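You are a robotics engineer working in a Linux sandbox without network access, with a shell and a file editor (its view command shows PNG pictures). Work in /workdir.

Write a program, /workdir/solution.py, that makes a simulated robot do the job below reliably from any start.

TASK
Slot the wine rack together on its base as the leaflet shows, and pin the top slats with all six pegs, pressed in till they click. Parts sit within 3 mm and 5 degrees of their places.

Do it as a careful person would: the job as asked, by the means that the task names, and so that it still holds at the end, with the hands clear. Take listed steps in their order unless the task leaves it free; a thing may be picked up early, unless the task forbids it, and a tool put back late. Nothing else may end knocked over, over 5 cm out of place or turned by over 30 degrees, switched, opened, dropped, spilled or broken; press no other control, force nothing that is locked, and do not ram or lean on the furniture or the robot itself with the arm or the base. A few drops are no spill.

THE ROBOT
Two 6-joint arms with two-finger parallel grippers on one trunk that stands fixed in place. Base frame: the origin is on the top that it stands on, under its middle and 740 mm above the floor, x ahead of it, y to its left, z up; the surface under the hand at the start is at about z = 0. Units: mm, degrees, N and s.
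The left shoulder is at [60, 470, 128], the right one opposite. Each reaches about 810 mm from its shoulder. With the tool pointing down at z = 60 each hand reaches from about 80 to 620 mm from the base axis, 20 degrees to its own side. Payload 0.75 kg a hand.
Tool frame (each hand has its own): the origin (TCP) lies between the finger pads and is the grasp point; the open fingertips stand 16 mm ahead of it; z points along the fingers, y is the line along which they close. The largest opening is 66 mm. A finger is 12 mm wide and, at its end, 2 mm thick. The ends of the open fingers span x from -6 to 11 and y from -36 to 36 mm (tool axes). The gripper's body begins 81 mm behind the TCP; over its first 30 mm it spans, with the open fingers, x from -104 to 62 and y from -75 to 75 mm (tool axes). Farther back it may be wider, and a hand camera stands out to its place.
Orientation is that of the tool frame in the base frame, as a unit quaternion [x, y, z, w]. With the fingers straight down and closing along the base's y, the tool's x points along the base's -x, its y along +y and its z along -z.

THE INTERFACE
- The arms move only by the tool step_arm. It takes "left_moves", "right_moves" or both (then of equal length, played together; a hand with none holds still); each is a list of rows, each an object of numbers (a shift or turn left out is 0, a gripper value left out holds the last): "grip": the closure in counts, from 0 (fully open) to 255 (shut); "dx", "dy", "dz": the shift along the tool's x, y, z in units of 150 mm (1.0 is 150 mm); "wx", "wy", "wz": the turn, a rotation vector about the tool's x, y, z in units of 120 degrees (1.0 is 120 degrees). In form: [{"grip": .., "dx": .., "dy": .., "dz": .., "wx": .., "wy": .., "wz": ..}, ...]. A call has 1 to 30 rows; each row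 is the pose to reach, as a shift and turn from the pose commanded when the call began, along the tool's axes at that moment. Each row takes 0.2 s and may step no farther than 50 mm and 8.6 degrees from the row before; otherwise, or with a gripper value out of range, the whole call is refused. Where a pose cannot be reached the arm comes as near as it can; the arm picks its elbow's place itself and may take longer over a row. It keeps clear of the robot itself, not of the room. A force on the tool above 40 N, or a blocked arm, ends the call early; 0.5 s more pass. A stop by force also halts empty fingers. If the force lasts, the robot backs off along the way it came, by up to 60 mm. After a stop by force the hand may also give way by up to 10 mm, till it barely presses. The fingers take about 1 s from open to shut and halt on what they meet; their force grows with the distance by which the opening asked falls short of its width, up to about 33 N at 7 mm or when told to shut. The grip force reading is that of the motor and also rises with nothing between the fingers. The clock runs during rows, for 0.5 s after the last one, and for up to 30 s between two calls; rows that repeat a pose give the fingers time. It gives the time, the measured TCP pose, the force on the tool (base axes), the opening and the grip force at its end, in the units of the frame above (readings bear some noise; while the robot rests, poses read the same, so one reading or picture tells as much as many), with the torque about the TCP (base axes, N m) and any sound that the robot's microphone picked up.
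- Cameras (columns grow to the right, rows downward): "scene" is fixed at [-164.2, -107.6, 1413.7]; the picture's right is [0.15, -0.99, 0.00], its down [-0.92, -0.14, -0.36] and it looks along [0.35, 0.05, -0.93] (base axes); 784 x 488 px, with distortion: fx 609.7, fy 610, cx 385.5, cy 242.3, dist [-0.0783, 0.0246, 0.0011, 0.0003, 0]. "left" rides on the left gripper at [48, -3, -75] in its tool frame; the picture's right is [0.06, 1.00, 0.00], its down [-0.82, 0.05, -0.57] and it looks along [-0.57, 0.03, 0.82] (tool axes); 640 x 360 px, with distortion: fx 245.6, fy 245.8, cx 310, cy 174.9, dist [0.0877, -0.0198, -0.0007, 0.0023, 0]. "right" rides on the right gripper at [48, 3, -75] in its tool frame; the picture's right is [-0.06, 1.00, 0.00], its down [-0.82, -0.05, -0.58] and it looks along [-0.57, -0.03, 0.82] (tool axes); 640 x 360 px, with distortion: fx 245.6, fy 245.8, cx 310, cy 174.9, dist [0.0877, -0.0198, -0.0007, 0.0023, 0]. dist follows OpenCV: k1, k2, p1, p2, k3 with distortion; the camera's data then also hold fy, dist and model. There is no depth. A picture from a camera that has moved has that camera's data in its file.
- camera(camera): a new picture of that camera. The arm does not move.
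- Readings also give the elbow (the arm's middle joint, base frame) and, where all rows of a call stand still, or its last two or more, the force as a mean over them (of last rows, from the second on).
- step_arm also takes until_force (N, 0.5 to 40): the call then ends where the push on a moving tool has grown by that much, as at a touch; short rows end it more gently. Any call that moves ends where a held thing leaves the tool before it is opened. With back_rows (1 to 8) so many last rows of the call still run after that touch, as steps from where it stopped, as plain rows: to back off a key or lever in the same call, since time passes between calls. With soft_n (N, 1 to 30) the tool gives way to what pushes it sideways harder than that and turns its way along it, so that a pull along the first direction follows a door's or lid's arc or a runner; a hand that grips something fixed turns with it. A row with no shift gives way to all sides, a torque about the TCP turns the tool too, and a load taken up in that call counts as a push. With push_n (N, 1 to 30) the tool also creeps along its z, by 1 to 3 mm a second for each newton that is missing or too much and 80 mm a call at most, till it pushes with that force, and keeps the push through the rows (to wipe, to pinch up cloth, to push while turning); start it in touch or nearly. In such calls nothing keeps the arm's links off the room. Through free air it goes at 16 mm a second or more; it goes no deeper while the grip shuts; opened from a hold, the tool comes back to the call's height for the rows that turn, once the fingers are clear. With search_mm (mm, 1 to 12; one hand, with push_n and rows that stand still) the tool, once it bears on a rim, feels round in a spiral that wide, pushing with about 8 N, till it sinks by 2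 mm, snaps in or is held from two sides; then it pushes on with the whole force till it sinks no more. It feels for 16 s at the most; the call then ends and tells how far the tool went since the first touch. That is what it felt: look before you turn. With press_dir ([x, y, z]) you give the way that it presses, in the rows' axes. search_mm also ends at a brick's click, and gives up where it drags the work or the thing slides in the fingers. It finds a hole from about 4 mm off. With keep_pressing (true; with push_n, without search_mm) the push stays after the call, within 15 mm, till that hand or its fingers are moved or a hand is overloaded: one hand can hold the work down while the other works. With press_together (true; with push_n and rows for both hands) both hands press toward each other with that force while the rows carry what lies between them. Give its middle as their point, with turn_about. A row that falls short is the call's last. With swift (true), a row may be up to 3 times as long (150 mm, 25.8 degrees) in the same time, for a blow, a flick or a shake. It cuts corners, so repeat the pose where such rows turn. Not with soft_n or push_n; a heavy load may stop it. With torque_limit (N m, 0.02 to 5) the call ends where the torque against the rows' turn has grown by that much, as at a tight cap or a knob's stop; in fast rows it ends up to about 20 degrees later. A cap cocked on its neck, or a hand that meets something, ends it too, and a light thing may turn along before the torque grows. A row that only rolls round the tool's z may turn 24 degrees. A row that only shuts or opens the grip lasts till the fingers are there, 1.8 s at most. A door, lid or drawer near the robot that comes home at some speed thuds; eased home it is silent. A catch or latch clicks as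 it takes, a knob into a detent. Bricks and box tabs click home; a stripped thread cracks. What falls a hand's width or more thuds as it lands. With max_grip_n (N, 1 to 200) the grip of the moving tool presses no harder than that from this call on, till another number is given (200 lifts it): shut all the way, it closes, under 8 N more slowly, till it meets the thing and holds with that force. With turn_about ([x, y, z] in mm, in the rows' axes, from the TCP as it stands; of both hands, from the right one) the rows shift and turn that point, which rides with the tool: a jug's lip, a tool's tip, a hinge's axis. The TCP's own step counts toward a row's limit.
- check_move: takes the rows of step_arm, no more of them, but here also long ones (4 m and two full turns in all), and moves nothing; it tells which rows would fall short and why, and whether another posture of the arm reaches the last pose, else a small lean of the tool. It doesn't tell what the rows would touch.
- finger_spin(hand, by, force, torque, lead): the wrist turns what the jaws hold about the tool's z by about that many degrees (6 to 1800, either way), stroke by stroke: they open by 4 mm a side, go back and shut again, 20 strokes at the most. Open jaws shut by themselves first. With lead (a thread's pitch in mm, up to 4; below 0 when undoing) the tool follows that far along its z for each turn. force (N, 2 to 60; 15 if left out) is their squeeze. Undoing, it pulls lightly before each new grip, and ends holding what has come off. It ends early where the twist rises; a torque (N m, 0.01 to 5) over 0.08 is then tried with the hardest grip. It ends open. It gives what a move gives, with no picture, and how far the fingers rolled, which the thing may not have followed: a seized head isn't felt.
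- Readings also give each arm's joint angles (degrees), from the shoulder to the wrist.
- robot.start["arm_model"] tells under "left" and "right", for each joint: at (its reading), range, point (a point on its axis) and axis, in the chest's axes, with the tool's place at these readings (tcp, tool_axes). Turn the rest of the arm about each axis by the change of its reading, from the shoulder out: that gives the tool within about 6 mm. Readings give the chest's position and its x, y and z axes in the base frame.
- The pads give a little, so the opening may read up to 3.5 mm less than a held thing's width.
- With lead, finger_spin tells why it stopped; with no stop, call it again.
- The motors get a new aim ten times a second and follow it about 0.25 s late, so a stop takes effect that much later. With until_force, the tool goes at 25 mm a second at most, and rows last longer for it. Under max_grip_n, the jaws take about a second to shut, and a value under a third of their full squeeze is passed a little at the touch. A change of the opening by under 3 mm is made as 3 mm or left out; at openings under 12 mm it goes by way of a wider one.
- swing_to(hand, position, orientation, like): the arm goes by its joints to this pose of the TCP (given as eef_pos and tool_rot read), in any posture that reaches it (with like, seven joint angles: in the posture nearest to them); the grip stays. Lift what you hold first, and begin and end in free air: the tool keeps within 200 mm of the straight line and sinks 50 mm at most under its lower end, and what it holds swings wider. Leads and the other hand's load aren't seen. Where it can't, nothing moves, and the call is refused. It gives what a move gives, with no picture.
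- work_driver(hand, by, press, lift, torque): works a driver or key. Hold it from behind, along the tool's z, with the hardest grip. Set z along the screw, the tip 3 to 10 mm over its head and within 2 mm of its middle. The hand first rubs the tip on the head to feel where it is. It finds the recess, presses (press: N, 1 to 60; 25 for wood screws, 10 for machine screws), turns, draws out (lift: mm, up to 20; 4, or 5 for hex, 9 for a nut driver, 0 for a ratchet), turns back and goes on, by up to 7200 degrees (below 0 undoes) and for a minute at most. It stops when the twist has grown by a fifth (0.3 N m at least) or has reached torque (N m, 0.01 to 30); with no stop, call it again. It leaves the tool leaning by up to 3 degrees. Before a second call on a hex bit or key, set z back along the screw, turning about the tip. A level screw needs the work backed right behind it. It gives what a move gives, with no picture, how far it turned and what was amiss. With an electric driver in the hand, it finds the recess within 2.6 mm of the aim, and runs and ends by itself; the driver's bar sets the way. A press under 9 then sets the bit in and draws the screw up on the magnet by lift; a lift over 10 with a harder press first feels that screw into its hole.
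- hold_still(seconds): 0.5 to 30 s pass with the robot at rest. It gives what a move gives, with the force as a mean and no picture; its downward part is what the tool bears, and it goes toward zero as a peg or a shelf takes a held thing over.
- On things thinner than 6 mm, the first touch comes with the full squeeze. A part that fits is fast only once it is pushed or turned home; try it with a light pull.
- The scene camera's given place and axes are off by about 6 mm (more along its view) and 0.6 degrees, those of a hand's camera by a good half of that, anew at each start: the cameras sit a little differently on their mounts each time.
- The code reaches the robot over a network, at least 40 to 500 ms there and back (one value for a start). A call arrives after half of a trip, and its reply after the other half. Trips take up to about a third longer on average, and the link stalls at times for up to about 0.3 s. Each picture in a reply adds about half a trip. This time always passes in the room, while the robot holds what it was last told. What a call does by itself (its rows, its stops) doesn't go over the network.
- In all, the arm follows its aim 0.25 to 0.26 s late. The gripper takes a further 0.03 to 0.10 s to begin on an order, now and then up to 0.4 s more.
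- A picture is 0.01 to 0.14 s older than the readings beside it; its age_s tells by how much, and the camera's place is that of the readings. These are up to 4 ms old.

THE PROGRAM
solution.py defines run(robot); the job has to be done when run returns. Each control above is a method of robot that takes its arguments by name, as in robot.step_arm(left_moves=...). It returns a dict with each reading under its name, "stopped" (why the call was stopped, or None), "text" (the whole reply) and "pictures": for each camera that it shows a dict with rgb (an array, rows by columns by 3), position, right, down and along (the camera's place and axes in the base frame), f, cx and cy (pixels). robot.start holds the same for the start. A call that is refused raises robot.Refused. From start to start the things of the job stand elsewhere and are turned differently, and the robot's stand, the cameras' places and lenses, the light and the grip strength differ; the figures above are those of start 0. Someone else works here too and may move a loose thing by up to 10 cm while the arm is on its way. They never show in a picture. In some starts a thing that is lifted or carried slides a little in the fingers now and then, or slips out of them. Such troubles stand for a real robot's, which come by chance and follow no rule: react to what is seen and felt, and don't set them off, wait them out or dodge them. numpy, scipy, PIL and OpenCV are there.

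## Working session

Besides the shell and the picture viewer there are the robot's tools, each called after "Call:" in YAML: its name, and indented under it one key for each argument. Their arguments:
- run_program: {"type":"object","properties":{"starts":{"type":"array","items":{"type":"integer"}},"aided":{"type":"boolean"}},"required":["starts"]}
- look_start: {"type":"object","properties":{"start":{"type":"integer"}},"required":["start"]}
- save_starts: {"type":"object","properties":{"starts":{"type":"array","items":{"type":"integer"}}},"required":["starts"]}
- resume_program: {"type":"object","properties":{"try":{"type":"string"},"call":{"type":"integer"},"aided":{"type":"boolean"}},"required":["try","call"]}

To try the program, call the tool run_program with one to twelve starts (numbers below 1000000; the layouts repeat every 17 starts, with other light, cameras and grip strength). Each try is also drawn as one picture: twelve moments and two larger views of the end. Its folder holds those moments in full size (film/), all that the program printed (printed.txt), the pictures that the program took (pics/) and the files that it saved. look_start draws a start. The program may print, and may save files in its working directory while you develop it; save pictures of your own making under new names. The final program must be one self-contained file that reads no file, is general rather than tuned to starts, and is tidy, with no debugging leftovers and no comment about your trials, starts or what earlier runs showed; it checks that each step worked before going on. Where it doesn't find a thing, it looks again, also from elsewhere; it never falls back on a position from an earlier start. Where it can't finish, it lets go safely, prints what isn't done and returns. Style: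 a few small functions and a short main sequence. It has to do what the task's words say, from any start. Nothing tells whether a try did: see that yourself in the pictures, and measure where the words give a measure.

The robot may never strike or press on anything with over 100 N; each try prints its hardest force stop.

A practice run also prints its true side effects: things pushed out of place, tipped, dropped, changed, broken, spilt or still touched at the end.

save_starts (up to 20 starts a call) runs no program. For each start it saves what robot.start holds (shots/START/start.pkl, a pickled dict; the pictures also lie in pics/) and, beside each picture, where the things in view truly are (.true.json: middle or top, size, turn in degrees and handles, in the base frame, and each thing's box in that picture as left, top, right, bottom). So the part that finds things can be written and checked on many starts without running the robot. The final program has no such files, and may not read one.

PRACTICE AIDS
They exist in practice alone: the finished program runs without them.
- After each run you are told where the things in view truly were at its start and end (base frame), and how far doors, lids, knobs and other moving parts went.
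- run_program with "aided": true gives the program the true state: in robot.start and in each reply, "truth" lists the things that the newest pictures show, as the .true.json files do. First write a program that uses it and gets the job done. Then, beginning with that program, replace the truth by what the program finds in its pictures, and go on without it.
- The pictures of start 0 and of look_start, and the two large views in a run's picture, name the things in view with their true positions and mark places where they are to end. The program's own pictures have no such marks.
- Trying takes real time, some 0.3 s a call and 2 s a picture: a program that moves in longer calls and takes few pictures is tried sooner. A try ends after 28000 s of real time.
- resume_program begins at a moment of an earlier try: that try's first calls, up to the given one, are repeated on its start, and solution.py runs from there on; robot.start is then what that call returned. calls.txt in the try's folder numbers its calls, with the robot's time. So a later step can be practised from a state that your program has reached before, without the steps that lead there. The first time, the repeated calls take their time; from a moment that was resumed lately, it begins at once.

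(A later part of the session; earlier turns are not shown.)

Call:
run_program:
  starts: [90,91,92,93,94,95,96,97,98,99,100,101]

```text
start 90: the program ran to its end; ended at 1298 s after 798 calls; force stops 0; side effects: none; picture: runs/034_start90/film.png
truly, at the start (base frame, mm): wine rack base middle [407.0, 116.0, 18.0], turned 96.0 degrees; scalloped rail middle [217.0, 340.0, 28.0], turned -106.0 degrees; scalloped rail middle [322.0, 421.0, 28.0], turned -95.0 degrees; notched side board middle [254.0, -159.0, 38.0], turned -90.0 degrees; notched side board middle [290.0, -160.0, 38.0], turned -90.0 degrees; scalloped rail middle [492.0, 395.0, 28.0], turned 87.0 degrees; scalloped rail middle [373.0, 428.0, 28.0], turned -89.0 degrees; drilled side board middle [340.0, -179.0, 38.0], turned -78.0 degrees; drilled side board middle [399.0, -175.0, 38.0], turned -94.0 degrees; top slat middle [114.0, 35.0, 6.0], turned -93.0 degrees; top slat middle [432.0, 407.0, 6.0], turned -91.0 degrees; top slat middle [529.0, -366.0, 6.0], turned -17.0 degrees; oak peg middle [586.0, -105.0, 6.0], turned -101.0 degrees; oak peg middle [569.0, -37.0, 6.0], turned -46.0 degrees; oak peg middle [613.0, 44.0, 6.0], turned 172.0 degrees; oak peg middle [563.0, 87.0, 6.0], turned -51.0 degrees
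truly, at the end (base frame, mm): wine rack base middle [407.0, 116.0, 18.0], turned 96.0 degrees; scalloped rail middle [464.0, 123.0, 48.0], turned 96.0 degrees; scalloped rail middle [463.0, 124.0, 148.0], turned -84.0 degrees; notched side board middle [394.0, 221.0, 98.0], turned 6.0 degrees; notched side board middle [418.0, 13.0, 98.0], turned -174.0 degrees; scalloped rail middle [349.0, 110.0, 48.0], turned 96.0 degrees; scalloped rail middle [348.0, 111.0, 148.0], turned -84.0 degrees; drilled side board middle [393.0, 222.0, 198.0], turned 6.0 degrees; drilled side board middle [417.0, 13.0, 198.0], turned -174.0 degrees; top slat middle [460.0, 124.0, 239.0], turned -84.0 degrees; top slat middle [349.0, 112.0, 239.0], turned -84.0 degrees; top slat middle [405.0, 118.0, 239.0], turned 96.0 degrees; oak peg middle [337.0, 216.0, 238.0], turned 96.0 degrees; oak peg middle [449.0, 228.0, 238.0], turned 93.0 degrees; oak peg middle [361.0, 7.0, 239.0], turned -108.0 degrees; oak peg middle [393.0, 222.0, 238.0], turned 110.0 degrees
[192] Trying again, as the arm was stopped: stopped in row 1 (right hand): the held thing left the tool; the commanded pose is now th
[722] Trying again, as the arm was stopped: stopped in row 15 (right hand): the held thing left the tool; the commanded pose is now t
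[798] The rack is built and pinned.
calls 798 clock 1297.6 cpu 63
home d2 d3 n4 n5 r6 r7 r8 r9 s10 s11 s12 p14 p15 p16 p17 p18 p19

start 91: the program ran to its end; ended at 1220 s after 731 calls; force stops 0; side effects: none; picture: runs/034_start91/film.png
truly, at the start (base frame, mm): wine rack base middle [345.0, 6.0, 18.0], turned -174.0 degrees; scalloped rail middle [335.0, 265.0, 28.0], turned 84.0 degrees; scalloped rail middle [257.0, 297.0, 28.0], turned 85.0 degrees; notched side board middle [246.0, -251.0, 38.0], turned -81.0 degrees; notched side board middle [290.0, -260.0, 38.0], turned -90.0 degrees; scalloped rail middle [495.0, 157.0, 28.0], turned 90.0 degrees; scalloped rail middle [384.0, 254.0, 28.0], turned -88.0 degrees; drilled side board middle [343.0, -272.0, 38.0], turned -85.0 degrees; drilled side board middle [417.0, -250.0, 38.0], turned -95.0 degrees; top slat middle [145.0, -20.0, 6.0], turned 77.0 degrees; top slat middle [440.0, 280.0, 6.0], turned -90.0 degrees; top slat middle [364.0, -398.0, 6.0], turned -2.0 degrees; oak peg middle [297.0, -127.0, 6.0], turned -166.0 degrees; oak peg middle [656.0, -195.0, 6.0], turned 31.0 degrees; oak peg middle [62.0, -160.0, 6.0], turned -102.0 degrees; oak peg middle [434.0, -465.0, 6.0], turned -78.0 degrees
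truly, at the end (base frame, mm): wine rack base middle [345.0, 6.0, 18.0], turned -174.0 degrees; scalloped rail middle [350.0, -51.0, 148.0], turned -174.0 degrees; scalloped rail middle [351.0, -51.0, 48.0], turned 6.0 degrees; notched side board middle [240.0, -5.0, 98.0], turned 96.0 degrees; notched side board middle [449.0, 17.0, 98.0], turned -84.0 degrees; scalloped rail middle [339.0, 64.0, 48.0], turned -174.0 degrees; scalloped rail middle [338.0, 64.0, 148.0], turned -174.0 degrees; drilled side board middle [448.0, 18.0, 198.0], turned -84.0 degrees; drilled side board middle [240.0, -5.0, 198.0], turned -84.0 degrees; top slat middle [344.0, 7.0, 239.0], turned 6.0 degrees; top slat middle [338.0, 62.0, 239.0], turned 6.0 degrees; top slat middle [350.0, -49.0, 239.0], turned -174.0 degrees; oak peg middle [246.0, -61.0, 238.0], turned -86.0 degrees; oak peg middle [234.0, 51.0, 238.0], turned -101.0 degrees; oak peg middle [442.0, 74.0, 238.0], turned 110.0 degrees; oak peg middle [240.0, -5.0, 238.0], turned -88.0 degrees
[731] The rack is built and pinned.
calls 731 clock 1219.9 cpu 58
home d2 d3 n4 n5 r6 r7 r8 r9 s10 s11 s12 p14 p15 p16 p17 p18 p19

start 92: the program ran to its end; ended at 1651 s after 783 calls; force stops 0; side effects: none; picture: runs/034_start92/film.png
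truly, at the start (base frame, mm): wine rack base middle [371.0, 27.0, 18.0], turned -89.0 degrees; scalloped rail middle [217.0, 382.0, 28.0], turned -95.0 degrees; scalloped rail middle [290.0, 286.0, 28.0], turned -83.0 degrees; notched side board middle [226.0, -192.0, 38.0], turned -85.0 degrees; notched side board middle [294.0, -198.0, 38.0], turned -91.0 degrees; scalloped rail middle [360.0, 348.0, 28.0], turned 93.0 degrees; scalloped rail middle [166.0, 119.0, 28.0], turned 91.0 degrees; drilled side board middle [360.0, -225.0, 38.0], turned -88.0 degrees; drilled side board middle [404.0, -211.0, 38.0], turned -86.0 degrees; top slat middle [220.0, 82.0, 6.0], turned -90.0 degrees; top slat middle [442.0, 328.0, 6.0], turned -93.0 degrees; top slat middle [376.0, -365.0, 6.0], turned -1.0 degrees; oak peg middle [176.0, -216.0, 6.0], turned 68.0 degrees; oak peg middle [122.0, -68.0, 6.0], turned -52.0 degrees; oak peg middle [464.0, -425.0, 6.0], turned 17.0 degrees; oak peg middle [242.0, -463.0, 6.0], turned 147.0 degrees
truly, at the end (base frame, mm): wine rack base middle [371.0, 26.0, 18.0], turned -89.0 degrees; scalloped rail middle [428.0, 27.0, 148.0], turned 91.0 degrees; scalloped rail middle [312.0, 24.0, 148.0], turned -89.0 degrees; notched side board middle [368.0, 131.0, 98.0], turned 1.0 degrees; notched side board middle [373.0, -79.0, 98.0], turned -179.0 degrees; scalloped rail middle [429.0, 27.0, 48.0], turned 91.0 degrees; scalloped rail middle [313.0, 24.0, 48.0], turned 91.0 degrees; drilled side board middle [367.0, 131.0, 198.0], turned 2.0 degrees; drilled side board middle [372.0, -79.0, 198.0], turned -178.0 degrees; top slat middle [370.0, 26.0, 239.0], turned 91.0 degrees; top slat middle [314.0, 24.0, 239.0], turned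 -89.0 degrees; top slat middle [425.0, 28.0, 239.0], turned -89.0 degrees; oak peg middle [372.0, -79.0, 239.0], turned -73.0 degrees; oak peg middle [367.0, 131.0, 238.0], turned 77.0 degrees; oak peg middle [316.0, -81.0, 238.0], turned -100.0 degrees; oak peg middle [428.0, -78.0, 239.0], turned -84.0 degrees
[783] The rack is built and pinned.
calls 783 clock 1648.2 cpu 60
home n2 n3 d4 d5 r6 r7 r8 r9 s10 s11 s12 p14 p15 p16 p17 p18 p19

start 93: the program ran to its end; ended at 1687 s after 1076 calls; force stops 0; side effects: none; picture: runs/034_start93/film.png
truly, at the start (base frame, mm): wine rack base middle [350.0, 145.0, 18.0], turned 3.0 degrees; scalloped rail middle [205.0, 489.0, 28.0], turned -111.0 degrees; scalloped rail middle [294.0, 387.0, 28.0], turned -85.0 degrees; notched side board middle [147.0, -48.0, 38.0], turned -88.0 degrees; notched side board middle [292.0, -75.0, 38.0], turned -90.0 degrees; scalloped rail middle [516.0, 275.0, 28.0], turned 93.0 degrees; scalloped rail middle [376.0, 438.0, 28.0], turned -82.0 degrees; drilled side board middle [334.0, -105.0, 38.0], turned -92.0 degrees; drilled side board middle [383.0, -105.0, 38.0], turned -85.0 degrees; top slat middle [115.0, 220.0, 6.0], turned 80.0 degrees; top slat middle [462.0, 430.0, 6.0], turned -89.0 degrees; top slat middle [350.0, -255.0, 6.0], turned 0.0 degrees; oak peg middle [205.0, -39.0, 6.0], turned -152.0 degrees; oak peg middle [536.0, 40.0, 6.0], turned 154.0 degrees; oak peg middle [525.0, -292.0, 6.0], turned -64.0 degrees; oak peg middle [350.0, -362.0, 6.0], turned -81.0 degrees
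truly, at the end (base frame, mm): wine rack base middle [350.0, 145.0, 18.0], turned 3.0 degrees; scalloped rail middle [346.0, 204.0, 148.0], turned 3.0 degrees; scalloped rail middle [352.0, 88.0, 148.0], turned 3.0 degrees; notched side board middle [454.0, 152.0, 98.0], turned -87.0 degrees; scalloped rail middle [346.0, 203.0, 48.0], turned -177.0 degrees; scalloped rail middle [353.0, 88.0, 48.0], turned 3.0 degrees; drilled side board middle [453.0, 153.0, 198.0], turned -87.0 degrees; drilled side board middle [244.0, 141.0, 198.0], turned -87.0 degrees; top slat middle [345.0, 202.0, 239.0], turned 3.0 degrees; top slat middle [351.0, 91.0, 239.0], turned -177.0 degrees; top slat middle [348.0, 147.0, 239.0], turned -177.0 degrees; oak peg middle [247.0, 85.0, 238.0], turned -74.0 degrees; oak peg middle [450.0, 208.0, 239.0], turned 123.0 degrees; oak peg middle [456.0, 97.0, 239.0], turned -115.0 degrees; oak peg middle [244.0, 141.0, 238.0], turned -75.0 degrees; oak peg middle [453.0, 153.0, 239.0], turned 106.0 degrees
[172] Trying again, as the arm was stopped: stopped in row 12 (left hand): the held thing left the tool; the commanded pose is now th
[480] Trying again, as the rail cannot be made out
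[513] Trying again, as the rail is not in the hand
[636] Trying again, as the arm was stopped: stopped in row 6 (left hand): the held thing left the tool; the commanded pose is now the
[1076] The rack is built and pinned.
calls 1076 clock 1686.9 cpu 90
home n2 d3 n4 d5 r6 r7 r8 r9 s10 s11 s12 p14 p15 p16 p17 p18 p19

start 94: the program ran to its end; ended at 1363 s after 771 calls; force stops 0; side effects: none; picture: runs/034_start94/film.png
truly, at the start (base frame, mm): wine rack base middle [360.0, 69.0, 18.0], turned -91.0 degrees; scalloped rail middle [149.0, 186.0, 28.0], turned -84.0 degrees; scalloped rail middle [267.0, 368.0, 28.0], turned -94.0 degrees; notched side board middle [130.0, -60.0, 38.0], turned -107.0 degrees; notched side board middle [221.0, -156.0, 38.0], turned -90.0 degrees; scalloped rail middle [349.0, 327.0, 28.0], turned -90.0 degrees; scalloped rail middle [516.0, 259.0, 28.0], turned -85.0 degrees; drilled side board middle [340.0, -147.0, 38.0], turned -99.0 degrees; drilled side board middle [409.0, -148.0, 38.0], turned -86.0 degrees; top slat middle [223.0, 84.0, 6.0], turned -93.0 degrees; top slat middle [420.0, 414.0, 6.0], turned -81.0 degrees; top slat middle [267.0, -313.0, 6.0], turned -174.0 degrees; oak peg middle [327.0, -398.0, 6.0], turned -11.0 degrees; oak peg middle [717.0, -79.0, 6.0], turned -105.0 degrees; oak peg middle [541.0, -144.0, 6.0], turned -123.0 degrees; oak peg middle [564.0, -25.0, 6.0], turned 93.0 degrees
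truly, at the end (base frame, mm): wine rack base middle [360.0, 69.0, 18.0], turned -91.0 degrees; scalloped rail middle [301.0, 71.0, 148.0], turned -91.0 degrees; scalloped rail middle [417.0, 68.0, 148.0], turned 89.0 degrees; notched side board middle [361.0, 174.0, 98.0], turned -1.0 degrees; notched side board middle [357.0, -36.0, 98.0], turned -1.0 degrees; scalloped rail middle [417.0, 68.0, 48.0], turned 89.0 degrees; scalloped rail middle [301.0, 71.0, 48.0], turned -91.0 degrees; drilled side board middle [360.0, 175.0, 198.0], turned 179.0 degrees; drilled side board middle [356.0, -35.0, 198.0], turned 179.0 degrees; top slat middle [358.0, 70.0, 239.0], turned 89.0 degrees; top slat middle [302.0, 71.0, 239.0], turned 89.0 degrees; top slat middle [414.0, 69.0, 239.0], turned 89.0 degrees; oak peg middle [356.0, -35.0, 239.0], turned -76.0 degrees; oak peg middle [360.0, 175.0, 238.0], turned -15.0 degrees; oak peg middle [304.0, 176.0, 238.0], turned 90.0 degrees; oak peg middle [416.0, 174.0, 238.0], turned 107.0 degrees
[771] The rack is built and pinned.
calls 771 clock 1362.3 cpu 60
home n2 d3 d4 n5 r6 r7 r8 r9 s10 s11 s12 p14 p15 p16 p17 p18 p19

start 95: the program ran to its end; ended at 1380 s after 765 calls; force stops 0; side effects: none; picture: runs/034_start95/film.png
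truly, at the start (base frame, mm): wine rack base middle [360.0, -10.0, 18.0], turned -90.0 degrees; scalloped rail middle [134.0, 267.0, 28.0], turned 72.0 degrees; scalloped rail middle [276.0, 273.0, 28.0], turned -85.0 degrees; notched side board middle [229.0, -290.0, 38.0], turned -73.0 degrees; notched side board middle [291.0, -290.0, 38.0], turned -95.0 degrees; scalloped rail middle [344.0, 264.0, 28.0], turned -87.0 degrees; scalloped rail middle [402.0, 298.0, 28.0], turned -85.0 degrees; drilled side board middle [338.0, -249.0, 38.0], turned -91.0 degrees; drilled side board middle [383.0, -230.0, 38.0], turned -84.0 degrees; top slat middle [192.0, -57.0, 6.0], turned -93.0 degrees; top slat middle [458.0, 304.0, 6.0], turned -90.0 degrees; top slat middle [471.0, -502.0, 6.0], turned 118.0 degrees; oak peg middle [516.0, -132.0, 6.0], turned -77.0 degrees; oak peg middle [527.0, 89.0, 6.0], turned -40.0 degrees; oak peg middle [519.0, 18.0, 6.0], turned -119.0 degrees; oak peg middle [457.0, 137.0, 6.0], turned 7.0 degrees
truly, at the end (base frame, mm): wine rack base middle [360.0, -10.0, 18.0], turned -90.0 degrees; scalloped rail middle [417.0, -10.0, 148.0], turned -90.0 degrees; scalloped rail middle [301.0, -11.0, 148.0], turned 90.0 degrees; notched side board middle [359.0, -115.0, 98.0], turned -180.0 degrees; notched side board middle [359.0, 95.0, 98.0], turned -180.0 degrees; scalloped rail middle [418.0, -10.0, 48.0], turned 90.0 degrees; scalloped rail middle [302.0, -10.0, 48.0], turned -90.0 degrees; drilled side board middle [359.0, -116.0, 198.0], turned -180.0 degrees; drilled side board middle [359.0, 95.0, 198.0], turned -180.0 degrees; top slat middle [414.0, -10.0, 239.0], turned -90.0 degrees; top slat middle [358.0, -11.0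, 239.0], turned -90.0 degrees; top slat middle [302.0, -11.0, 239.0], turned -90.0 degrees; oak peg middle [359.0, -116.0, 238.0], turned -76.0 degrees; oak peg middle [303.0, -116.0, 238.0], turned 145.0 degrees; oak peg middle [359.0, 95.0, 238.0], turned 105.0 degrees; oak peg middle [415.0, 95.0, 239.0], turned 71.0 degrees
[765] The rack is built and pinned.
calls 765 clock 1379.4 cpu 58
home n2 d3 n4 d5 r6 r7 r8 r9 s10 s11 s12 p14 p15 p16 p17 p18 p19

start 96: the program ran to its end; ended at 1107 s after 703 calls; force stops 0; side effects: none; picture: runs/034_start96/film.png
truly, at the start (base frame, mm): wine rack base middle [320.0, 66.0, 18.0], turned -100.0 degrees; scalloped rail middle [245.0, 341.0, 28.0], turned -97.0 degrees; scalloped rail middle [332.0, 375.0, 28.0], turned -89.0 degrees; notched side board middle [258.0, -170.0, 38.0], turned -90.0 degrees; notched side board middle [298.0, -162.0, 38.0], turned -91.0 degrees; scalloped rail middle [189.0, 248.0, 28.0], turned 89.0 degrees; scalloped rail middle [397.0, 409.0, 28.0], turned -87.0 degrees; drilled side board middle [348.0, -170.0, 38.0], turned -95.0 degrees; drilled side board middle [412.0, -184.0, 38.0], turned -82.0 degrees; top slat middle [114.0, 155.0, 6.0], turned -91.0 degrees; top slat middle [486.0, 484.0, 6.0], turned 102.0 degrees; top slat middle [405.0, -373.0, 6.0], turned -4.0 degrees; oak peg middle [552.0, -21.0, 6.0], turned -36.0 degrees; oak peg middle [607.0, -165.0, 6.0], turned -17.0 degrees; oak peg middle [142.0, -197.0, 6.0], turned -57.0 degrees; oak peg middle [140.0, -125.0, 6.0], turned 163.0 degrees
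truly, at the end (base frame, mm): wine rack base middle [320.0, 66.0, 18.0], turned -100.0 degrees; scalloped rail middle [262.0, 75.0, 148.0], turned -99.0 degrees; scalloped rail middle [377.0, 56.0, 48.0], turned -100.0 degrees; notched side board middle [336.0, 170.0, 98.0], turned -10.0 degrees; notched side board middle [302.0, -38.0, 98.0], turned 170.0 degrees; scalloped rail middle [376.0, 56.0, 148.0], turned -99.0 degrees; scalloped rail middle [262.0, 76.0, 48.0], turned -99.0 degrees; drilled side board middle [336.0, 169.0, 198.0], turned -10.0 degrees; drilled side board middle [301.0, -38.0, 198.0], turned 170.0 degrees; top slat middle [318.0, 66.0, 239.0], turned 81.0 degrees; top slat middle [263.0, 75.0, 239.0], turned 81.0 degrees; top slat middle [373.0, 57.0, 239.0], turned -99.0 degrees; oak peg middle [246.0, -29.0, 238.0], turned -92.0 degrees; oak peg middle [301.0, -38.0, 238.0], turned -84.0 degrees; oak peg middle [356.0, -47.0, 238.0], turned -49.0 degrees; oak peg middle [336.0, 170.0, 238.0], turned -102.0 degrees
[703] The rack is built and pinned.
calls 703 clock 1107.0 cpu 53
home d2 n3 n4 d5 r6 r7 r8 r9 s10 s11 s12 p14 p15 p16 p17 p18 p19

start 97: the program ran to its end; ended at 1195 s after 763 calls; force stops 0; side effects: none; picture: runs/034_start97/film.png
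truly, at the start (base frame, mm): wine rack base middle [358.0, 103.0, 18.0], turned -95.0 degrees; scalloped rail middle [237.0, 358.0, 28.0], turned -122.0 degrees; scalloped rail middle [122.0, 51.0, 28.0], turned -105.0 degrees; notched side board middle [241.0, -194.0, 38.0], turned -102.0 degrees; notched side board middle [303.0, -147.0, 38.0], turned -95.0 degrees; scalloped rail middle [335.0, 386.0, 28.0], turned -91.0 degrees; scalloped rail middle [388.0, 400.0, 28.0], turned -87.0 degrees; drilled side board middle [353.0, -157.0, 38.0], turned -96.0 degrees; drilled side board middle [400.0, -160.0, 38.0], turned -90.0 degrees; top slat middle [204.0, 66.0, 6.0], turned -93.0 degrees; top slat middle [459.0, 408.0, 6.0], turned -97.0 degrees; top slat middle [423.0, -317.0, 6.0], turned 11.0 degrees; oak peg middle [532.0, 77.0, 6.0], turned -58.0 degrees; oak peg middle [501.0, -43.0, 6.0], turned 17.0 degrees; oak peg middle [457.0, -49.0, 6.0], turned 39.0 degrees; oak peg middle [594.0, 135.0, 6.0], turned 98.0 degrees
truly, at the end (base frame, mm): wine rack base middle [359.0, 103.0, 18.0], turned -95.0 degrees; scalloped rail middle [416.0, 97.0, 148.0], turned -96.0 degrees; scalloped rail middle [301.0, 108.0, 148.0], turned -96.0 degrees; notched side board middle [349.0, -2.0, 98.0], turned -5.0 degrees; notched side board middle [368.0, 207.0, 98.0], turned -6.0 degrees; scalloped rail middle [417.0, 97.0, 48.0], turned -95.0 degrees; scalloped rail middle [301.0, 108.0, 48.0], turned -95.0 degrees; drilled side board middle [369.0, 207.0, 198.0], turned -6.0 degrees; drilled side board middle [348.0, -2.0, 198.0], turned 174.0 degrees; top slat middle [414.0, 96.0, 239.0], turned -96.0 degrees; top slat middle [302.0, 108.0, 239.0], turned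 -96.0 degrees; top slat middle [358.0, 102.0, 239.0], turned 84.0 degrees; oak peg middle [424.0, 201.0, 238.0], turned 121.0 degrees; oak peg middle [348.0, -2.0, 238.0], turned -100.0 degrees; oak peg middle [292.0, 3.0, 239.0], turned -95.0 degrees; oak peg middle [313.0, 212.0, 238.0], turned 119.0 degrees
[763] The rack is built and pinned.
calls 763 clock 1195.0 cpu 72
home n2 n3 d4 d5 r6 r7 r8 r9 s10 s11 s12 p14 p15 p16 p17 p18 p19

start 98: the program ran to its end; ended at 1352 s after 797 calls; force stops 0; side effects: none; picture: runs/034_start98/film.png
truly, at the start (base frame, mm): wine rack base middle [362.0, 63.0, 18.0], turned -93.0 degrees; scalloped rail middle [264.0, 401.0, 28.0], turned -86.0 degrees; scalloped rail middle [145.0, 283.0, 28.0], turned -107.0 degrees; notched side board middle [246.0, -162.0, 38.0], turned -94.0 degrees; notched side board middle [171.0, -93.0, 38.0], turned -89.0 degrees; scalloped rail middle [330.0, 325.0, 28.0], turned -100.0 degrees; scalloped rail middle [400.0, 480.0, 28.0], turned 89.0 degrees; drilled side board middle [351.0, -155.0, 38.0], turned -84.0 degrees; drilled side board middle [400.0, -160.0, 38.0], turned -90.0 degrees; top slat middle [226.0, 81.0, 6.0], turned -92.0 degrees; top slat middle [486.0, 328.0, 6.0], turned 106.0 degrees; top slat middle [424.0, -360.0, 6.0], turned -11.0 degrees; oak peg middle [523.0, 155.0, 6.0], turned -55.0 degrees; oak peg middle [621.0, -95.0, 6.0], turned -99.0 degrees; oak peg middle [533.0, 65.0, 6.0], turned 155.0 degrees; oak peg middle [564.0, -176.0, 6.0], turned -29.0 degrees
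truly, at the end (base frame, mm): wine rack base middle [363.0, 63.0, 18.0], turned -93.0 degrees; scalloped rail middle [304.0, 66.0, 148.0], turned 87.0 degrees; scalloped rail middle [420.0, 60.0, 148.0], turned 87.0 degrees; notched side board middle [357.0, -42.0, 98.0], turned -3.0 degrees; notched side board middle [368.0, 168.0, 98.0], turned -3.0 degrees; scalloped rail middle [421.0, 60.0, 48.0], turned -93.0 degrees; scalloped rail middle [305.0, 66.0, 48.0], turned -93.0 degrees; drilled side board middle [356.0, -42.0, 198.0], turned 177.0 degrees; drilled side board middle [368.0, 168.0, 198.0], turned 177.0 degrees; top slat middle [306.0, 66.0, 239.0], turned 87.0 degrees; top slat middle [418.0, 60.0, 239.0], turned 87.0 degrees; top slat middle [362.0, 63.0, 239.0], turned -93.0 degrees; oak peg middle [424.0, 165.0, 238.0], turned 116.0 degrees; oak peg middle [368.0, 168.0, 238.0], turned 100.0 degrees; oak peg middle [412.0, -45.0, 239.0], turned -105.0 degrees; oak peg middle [300.0, -39.0, 238.0], turned -94.0 degrees
[374] Trying again, as the arm was stopped: stopped in row 6 (left hand): the held thing left the tool; the commanded pose is now the
[797] The rack is built and pinned.
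calls 797 clock 1351.4 cpu 78
home n2 d3 d4 n5 r6 r7 r8 r9 s10 s11 s12 p14 p15 p16 p17 p18 p19

start 99: the program ran to its end; ended at 1408 s after 758 calls; force stops 0; side effects: none; picture: runs/034_start99/film.png
truly, at the start (base frame, mm): wine rack base middle [365.0, 150.0, 18.0], turned -86.0 degrees; scalloped rail middle [181.0, 482.0, 28.0], turned -92.0 degrees; scalloped rail middle [262.0, 429.0, 28.0], turned -103.0 degrees; notched side board middle [120.0, -23.0, 38.0], turned -100.0 degrees; notched side board middle [279.0, -81.0, 38.0], turned -98.0 degrees; scalloped rail middle [330.0, 438.0, 28.0], turned -92.0 degrees; scalloped rail middle [376.0, 454.0, 28.0], turned -88.0 degrees; drilled side board middle [325.0, -130.0, 38.0], turned -91.0 degrees; drilled side board middle [422.0, -129.0, 38.0], turned -89.0 degrees; top slat middle [125.0, 208.0, 6.0], turned 106.0 degrees; top slat middle [433.0, 527.0, 6.0], turned -92.0 degrees; top slat middle [471.0, -382.0, 6.0], turned -31.0 degrees; oak peg middle [221.0, -99.0, 6.0], turned -167.0 degrees; oak peg middle [134.0, -212.0, 6.0], turned -126.0 degrees; oak peg middle [534.0, 61.0, 6.0], turned -60.0 degrees; oak peg middle [619.0, 194.0, 6.0], turned 31.0 degrees
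truly, at the end (base frame, mm): wine rack base middle [401.0, 188.0, 18.0], turned -86.0 degrees; scalloped rail middle [458.0, 192.0, 148.0], turned -86.0 degrees; scalloped rail middle [343.0, 184.0, 48.0], turned 94.0 degrees; notched side board middle [407.0, 83.0, 98.0], turned 4.0 degrees; notched side board middle [394.0, 293.0, 98.0], turned 4.0 degrees; scalloped rail middle [342.0, 184.0, 148.0], turned -86.0 degrees; scalloped rail middle [459.0, 192.0, 48.0], turned 94.0 degrees; drilled side board middle [393.0, 293.0, 198.0], turned 4.0 degrees; drilled side board middle [406.0, 83.0, 198.0], turned 4.0 degrees; top slat middle [455.0, 192.0, 239.0], turned -86.0 degrees; top slat middle [344.0, 184.0, 239.0], turned 94.0 degrees; top slat middle [400.0, 188.0, 239.0], turned 94.0 degrees; oak peg middle [406.0, 83.0, 238.0], turned -100.0 degrees; oak peg middle [462.0, 87.0, 239.0], turned -115.0 degrees; oak peg middle [449.0, 296.0, 238.0], turned 123.0 degrees; oak peg middle [350.0, 79.0, 238.0], turned 78.0 degrees
[44] Trying again, as something has been moved
[467] Trying again, as the peg has not stayed in its place
[758] The rack is built and pinned.
calls 758 clock 1407.0 cpu 57
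home d2 d3 n4 n5 r6 r7 r8 r9 s10 s11 s12 p14 p15 p16 p17 p18 p19

start 100: the program ran to its end; ended at 1179 s after 732 calls; force stops 0; side effects: none; picture: runs/034_start100/film.png
truly, at the start (base frame, mm): wine rack base middle [436.0, -13.0, 18.0], turned 101.0 degrees; scalloped rail middle [240.0, 201.0, 28.0], turned -87.0 degrees; scalloped rail middle [310.0, 308.0, 28.0], turned 95.0 degrees; notched side board middle [245.0, -255.0, 38.0], turned -89.0 degrees; notched side board middle [304.0, -258.0, 38.0], turned -91.0 degrees; scalloped rail middle [147.0, 207.0, 28.0], turned 73.0 degrees; scalloped rail middle [378.0, 290.0, 28.0], turned -90.0 degrees; drilled side board middle [339.0, -249.0, 38.0], turned -89.0 degrees; drilled side board middle [388.0, -250.0, 38.0], turned -87.0 degrees; top slat middle [78.0, -176.0, 6.0], turned 99.0 degrees; top slat middle [478.0, 301.0, 6.0], turned 85.0 degrees; top slat middle [244.0, -501.0, 6.0], turned 72.0 degrees; oak peg middle [594.0, -97.0, 6.0], turned 5.0 degrees; oak peg middle [259.0, -44.0, 6.0], turned -16.0 degrees; oak peg middle [385.0, -418.0, 6.0], turned -21.0 degrees; oak peg middle [568.0, -385.0, 6.0], turned -124.0 degrees
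truly, at the end (base frame, mm): wine rack base middle [436.0, -14.0, 18.0], turned 101.0 degrees; scalloped rail middle [493.0, -2.0, 48.0], turned 101.0 degrees; scalloped rail middle [378.0, -24.0, 148.0], turned -79.0 degrees; notched side board middle [455.0, -116.0, 98.0], turned -169.0 degrees; notched side board middle [415.0, 90.0, 98.0], turned 11.0 degrees; scalloped rail middle [492.0, -2.0, 148.0], turned 101.0 degrees; scalloped rail middle [379.0, -25.0, 48.0], turned -79.0 degrees; drilled side board middle [455.0, -116.0, 198.0], turned -169.0 degrees; drilled side board middle [414.0, 91.0, 198.0], turned -169.0 degrees; top slat middle [489.0, -1.0, 239.0], turned 101.0 degrees; top slat middle [380.0, -23.0, 239.0], turned 101.0 degrees; top slat middle [434.0, -12.0, 239.0], turned -79.0 degrees; oak peg middle [400.0, -127.0, 238.0], turned -79.0 degrees; oak peg middle [359.0, 80.0, 238.0], turned -168.0 degrees; oak peg middle [414.0, 91.0, 238.0], turned -173.0 degrees; oak peg middle [455.0, -116.0, 239.0], turned -126.0 degrees
[394] Trying again, as out of reach of the left arm
[732] The rack is built and pinned.
calls 732 clock 1178.5 cpu 55
home d2 n3 d4 n5 r6 r7 r8 r9 s10 s11 s12 p14 p15 p16 p17 p18 p19

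start 101: the program ran to its end; ended at 1348 s after 799 calls; force stops 0; side effects: none; picture: runs/034_start101/film.png
truly, at the start (base frame, mm): wine rack base middle [339.0, -3.0, 18.0], turned -90.0 degrees; scalloped rail middle [205.0, 282.0, 28.0], turned -88.0 degrees; scalloped rail middle [264.0, 261.0, 28.0], turned -89.0 degrees; notched side board middle [244.0, -229.0, 38.0], turned -100.0 degrees; notched side board middle [307.0, -302.0, 38.0], turned -91.0 degrees; scalloped rail middle [113.0, 153.0, 28.0], turned 81.0 degrees; scalloped rail middle [306.0, 264.0, 28.0], turned 89.0 degrees; drilled side board middle [346.0, -270.0, 38.0], turned -89.0 degrees; drilled side board middle [405.0, -298.0, 38.0], turned -76.0 degrees; top slat middle [155.0, -117.0, 6.0], turned 76.0 degrees; top slat middle [412.0, 348.0, 6.0], turned -121.0 degrees; top slat middle [362.0, -466.0, 6.0], turned 2.0 degrees; oak peg middle [574.0, 53.0, 6.0], turned -47.0 degrees; oak peg middle [563.0, -314.0, 6.0], turned 91.0 degrees; oak peg middle [466.0, 22.0, 6.0], turned 51.0 degrees; oak peg middle [554.0, -81.0, 6.0], turned 50.0 degrees
truly, at the end (base frame, mm): wine rack base middle [340.0, -7.0, 18.0], turned -89.0 degrees; scalloped rail middle [398.0, -6.0, 48.0], turned 91.0 degrees; scalloped rail middle [281.0, -7.0, 148.0], turned 91.0 degrees; notched side board middle [341.0, -111.0, 98.0], turned -179.0 degrees; notched side board middle [338.0, 99.0, 98.0], turned -179.0 degrees; scalloped rail middle [282.0, -7.0, 48.0], turned 91.0 degrees; scalloped rail middle [397.0, -5.0, 148.0], turned -89.0 degrees; drilled side board middle [337.0, 99.0, 198.0], turned 1.0 degrees; drilled side board middle [340.0,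 -111.0, 198.0], turned -179.0 degrees; top slat middle [283.0, -7.0, 239.0], turned 91.0 degrees; top slat middle [394.0, -5.0, 239.0], turned -89.0 degrees; top slat middle [339.0, -6.0, 239.0], turned -89.0 degrees; oak peg middle [337.0, 99.0, 239.0], turned 77.0 degrees; oak peg middle [281.0, 98.0, 238.0], turned -151.0 degrees; oak peg middle [284.0, -112.0, 238.0], turned -88.0 degrees; oak peg middle [393.0, 100.0, 239.0], turned 82.0 degrees
[262] Trying again, as something has been moved
[799] The rack is built and pinned.
calls 799 clock 1347.3 cpu 64
home n2 d3 d4 n5 r6 r7 r8 r9 s10 s11 s12 p14 p15 p16 p17 p18 p19
```

```bash
cd /workdir; cat dev/lg.sh; ls runs/034_start93; grep -n "PRINT\|CARRY\|RECOVER\|MISSING\|find\|PUSH" runs/034_start93/log.txt | cut -c1-220
```

```text
#!/bin/sh
# lg.sh run from to : log lines by call number
awk -v a=$2 -v b=$3 '{n=substr($1,2)+0} n>=a && n<=b' /workdir/runs/$1/log.txt | grep -v "  grip\|  watch [lr] \[[^]]*\] $" | sed 's/  */ /g; s/\[ /[/g' | cut -c1-${4:-230}
calls.txt
data.pkl
film
film.png
log.txt
ov
pics
printed.txt
snap
solution.py
1:[40 50s] find p1[ 482 -100] n2[144 -47] d3[ 380 -105] n4[290 -74] d5[ 332 -105] r6[291 388] r7[373 440] r8[202 491] r9[513 276] s10[ 347 -255] s11[111 221] s12[460 432] l13[583 253] p14[ 522 -292] p15[202 -39] p16[534 
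2:[40 50s] CARRY left r9 [513.2 276.5  28.1] -> [343.9 203.9  48.1] slot cost 2.2 lean 0/0 at [-3.2 -0.  26. ] cpu 19
24:[66 102s] CARRY left r7 [372.3 440.4  28. ] -> [350.2  88.6  48. ] slot cost 2.3 lean 0/0 at [-3.2 -0.  26. ] cpu 20
48:[95 144s] CARRY left p16 [533.5  40.7   6.5] -> [377.9 330.2   6.5] relay cost 9.8 lean 30/30 at [-11.5  -0.5  31.8] cpu 23
63:[112 177s] CARRY left n2 [143.4 -46.8  38. ] -> [241.7 140.8  98.1] slot cost 2.3 lean 10/10 at [-3.2 -0.  46.6] cpu 24
83:[137 210s] CARRY left n4 [289.1 -74.   38. ] -> [451.2 152.7  98. ] slot cost 4.1 lean 20/20 at [-3.  -0.  60.1] cpu 25
105:[163 245s] CARRY left r6 [290.2 388.8  28. ] -> [343.5 204.4 148.1] slot cost 2.5 lean 0/0 at [-3.2 -0.  26. ] cpu 27
126:[172 264s] PRINT Trying again, as the arm was stopped: stopped in row 12 (left hand): the held thing left the tool; the commanded pose is now the measured one
127:[172 264s] RECOVER
139:[188 284s] find r6[298 302]
146:[197 308s] find 
147:[197 308s] CARRY left r6 [297.9 301.7  15.7] -> [187.2 -87.5  28. ] relay cost 12.8 lean 35/50 at [119.    8.2 -10.5] cpu 35
165:[219 350s] CARRY left r8 [200.8 491.3  28. ] -> [343.1 204.6 148.1] slot cost 7.4 lean 10/10 at [80.8 -0.  26.6] cpu 37
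188:[249 398s] CARRY left r6 [188.  -86.5  29.5] -> [138.1 -88.2  28. ] relay cost 13.0 lean 40/40 at [119.    6.6 -11.3] cpu 39
206:[269 432s] CARRY right r6 [138.3 -88.8  28.5] -> [144.5  24.4  28. ] relay cost 12.8 lean 55/55 at [-119.     8.8   -9.9] cpu 40
224:[289 464s] CARRY right r6 [146.3  24.3  28.4] -> [143.   -2.9  28. ] relay cost 12.4 lean 65/65 at [-119.     9.8   -8.3] cpu 41
243:[307 490s] CARRY right r6 [144.8  -2.   28.9] -> [134.4 -39.4  28. ] relay cost 12.4 lean 65/65 at [-119.     9.8   -8.3] cpu 42
261:[325 516s] CARRY right r6 [136.4 -38.9  28.9] -> [136.1  -9.8  28. ] relay cost 12.3 lean 70/70 at [-119.    10.1   -7.3] cpu 43
279:[343 542s] CARRY right r6 [136.8 -10.5  28.7] -> [131.9  28.4  28. ] relay cost 12.4 lean 75/75 at [-119.    10.2   -6.2] cpu 44
297:[360 567s] CARRY right r6 [132.3  29.4  28.7] -> [141.8   9.9  28. ] relay cost 12.3 lean 65/65 at [-119.     9.8   -8.3] cpu 45
316:[378 593s] CARRY right r6 [143.2  10.7  29.1] -> [138.7 -13.   28. ] relay cost 12.4 lean 70/70 at [-119.    10.1   -7.3] cpu 45
334:[395 619s] CARRY right r6 [139.9 -12.6  29.7] -> [140.4 -27.2  28. ] relay cost 12.4 lean 70/70 at [-119.    10.1   -7.3] cpu 46
352:[412 644s] CARRY right r6 [141.3 -27.8  28.9] -> [147.8  42.3  28. ] relay cost 12.5 lean 65/65 at [-119.     9.8   -8.3] cpu 47
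371:[430 670s] CARRY right r6 [148.4  42.8  28.8] -> [147.7  17.5  28. ] relay cost 12.3 lean 65/65 at [-119.     9.8   -8.3] cpu 48
389:[447 694s] CARRY right r6 [148.6  17.7  29.1] -> [135.6 -49.5  28. ] relay cost 12.4 lean 70/70 at [-119.    10.1   -7.3] cpu 49
409:[467 722s] CARRY right r6 [137.5 -50.   29.2] -> [154.5  13.4  28. ] relay cost 12.5 lean 70/70 at [-119.    10.1   -7.3] cpu 49
422:[480 741s] PRINT Trying again, as the rail cannot be made out
423:[480 741s] RECOVER
441:[501 773s] CARRY right r6 [135.9  13.3  29.1] -> [137.8 -37.1  28. ] relay cost 12.7 lean 46/45 at [-119.    12.    -6.4] cpu 51
453:[513 790s] PRINT Trying again, as the rail is not in the hand
454:[513 790s] RECOVER
467:[529 810s] find r6[133  12]
474:[536 832s] find 
475:[536 832s] CARRY left r6 [132.5  12.1  28. ] -> [350.2  89.1 148.1] slot cost 2.9 lean 20/20 at [ 3.   0.  24.9] cpu 59
498:[566 884s] CARRY right d3 [ 379.9 -103.9   38. ] -> [241.8 140.7 198.2] slot cost 4.2 lean 40/40 at [-27.5   0.   48.1] cpu 61
522:[596 929s] CARRY left d5 [ 331.4 -103.7   38. ] -> [451.7 153.  198.1] slot cost 5.8 lean 20/20 at [27.  -0.  60.1] cpu 62
546:[626 974s] CARRY left s12 [458.5 433.1   6. ] -> [343.5 202.8 239.1] slot cost 2.9 lean 10/10 at [-0.4 -0.  19.4] cpu 64
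567:[636 994s] PRINT Trying again, as the arm was stopped: stopped in row 6 (left hand): the held thing left the tool; the commanded pose is now the measured one
568:[636 994s] RECOVER
581:[651 1008s] find s12[457 432]
587:[656 1019s] find 
588:[656 1019s] CARRY left s11 [110.5 221.5   6. ] -> [343.5 203.6 239. ] slot cost 3.0 lean 10/10 at [-5.9 -0.  18.3] cpu 72
609:[683 1058s] CARRY left s12 [456.9 432.4   5.9] -> [350.   91.4 239.1] slot cost 3.3 lean 20/20 at [ 8.5  0.  18.1] cpu 73
630:[710 1101s] CARRY right s10 [ 347.2 -253.6    6. ] -> [ 130.3 -102.7    6. ] relay cost 8.9 lean 10/10 at [ 5.9  0.  18.3] cpu 75
649:[731 1136s] CARRY left s10 [ 130.1 -102.4    5.7] -> [346.6 147.3 239.1] slot cost 3.7 lean 10/10 at [-0.4 -0.  19.4] cpu 77
671:[759 1177s] CARRY left p16 [379.9 330.6   6.7] -> [448.3 209.8 250. ] slot cost 2.6 lean 30/50 at [-6.4 -0.  42.1] cpu 78
713:[805 1252s] CARRY right p15 [201.  -37.6   6.5] -> [245.   84.5 250.2] slot cost 2.8 lean 30/50 at [-6.4 -0.  42.1] cpu 80
757:[857 1336s] CARRY right p17 [ 347.7 -361.     6.5] -> [241.6 141.3 250.1] slot cost 3.1 lean 20/60 at [-7.4 -0.  40.5] cpu 81
799:[906 1414s] CARRY right p14 [ 523.  -291.7    6.5] -> [454.4  97.5 250.1] slot cost 3.6 lean 10/70 at [-10.1   0.   32.8] cpu 83
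838:[951 1484s] CARRY right p18 [ 506.8 -224.3    6.6] -> [238.1 197.9 250.1] slot cost 4.6 lean 10/70 at [-8.  -0.  38.8] cpu 84
879:[1000 1566s] CARRY right p19 [ 622.5 -185.8    6.5] -> [223.9 -40.9   6.5] relay cost 9.0 lean 25/25 at [-11.2   0.   32.8] cpu 87
894:[1017 1598s] CARRY left p19 [224.6 -41.3   7.1] -> [451.5 153.9 250. ] slot cost 2.7 lean 25/55 at [-10.7  -0.   36.1] cpu 87
941:[1068 1675s] RECOVER
947:[1076 1687s] PRINT The rack is built and pinned.
```

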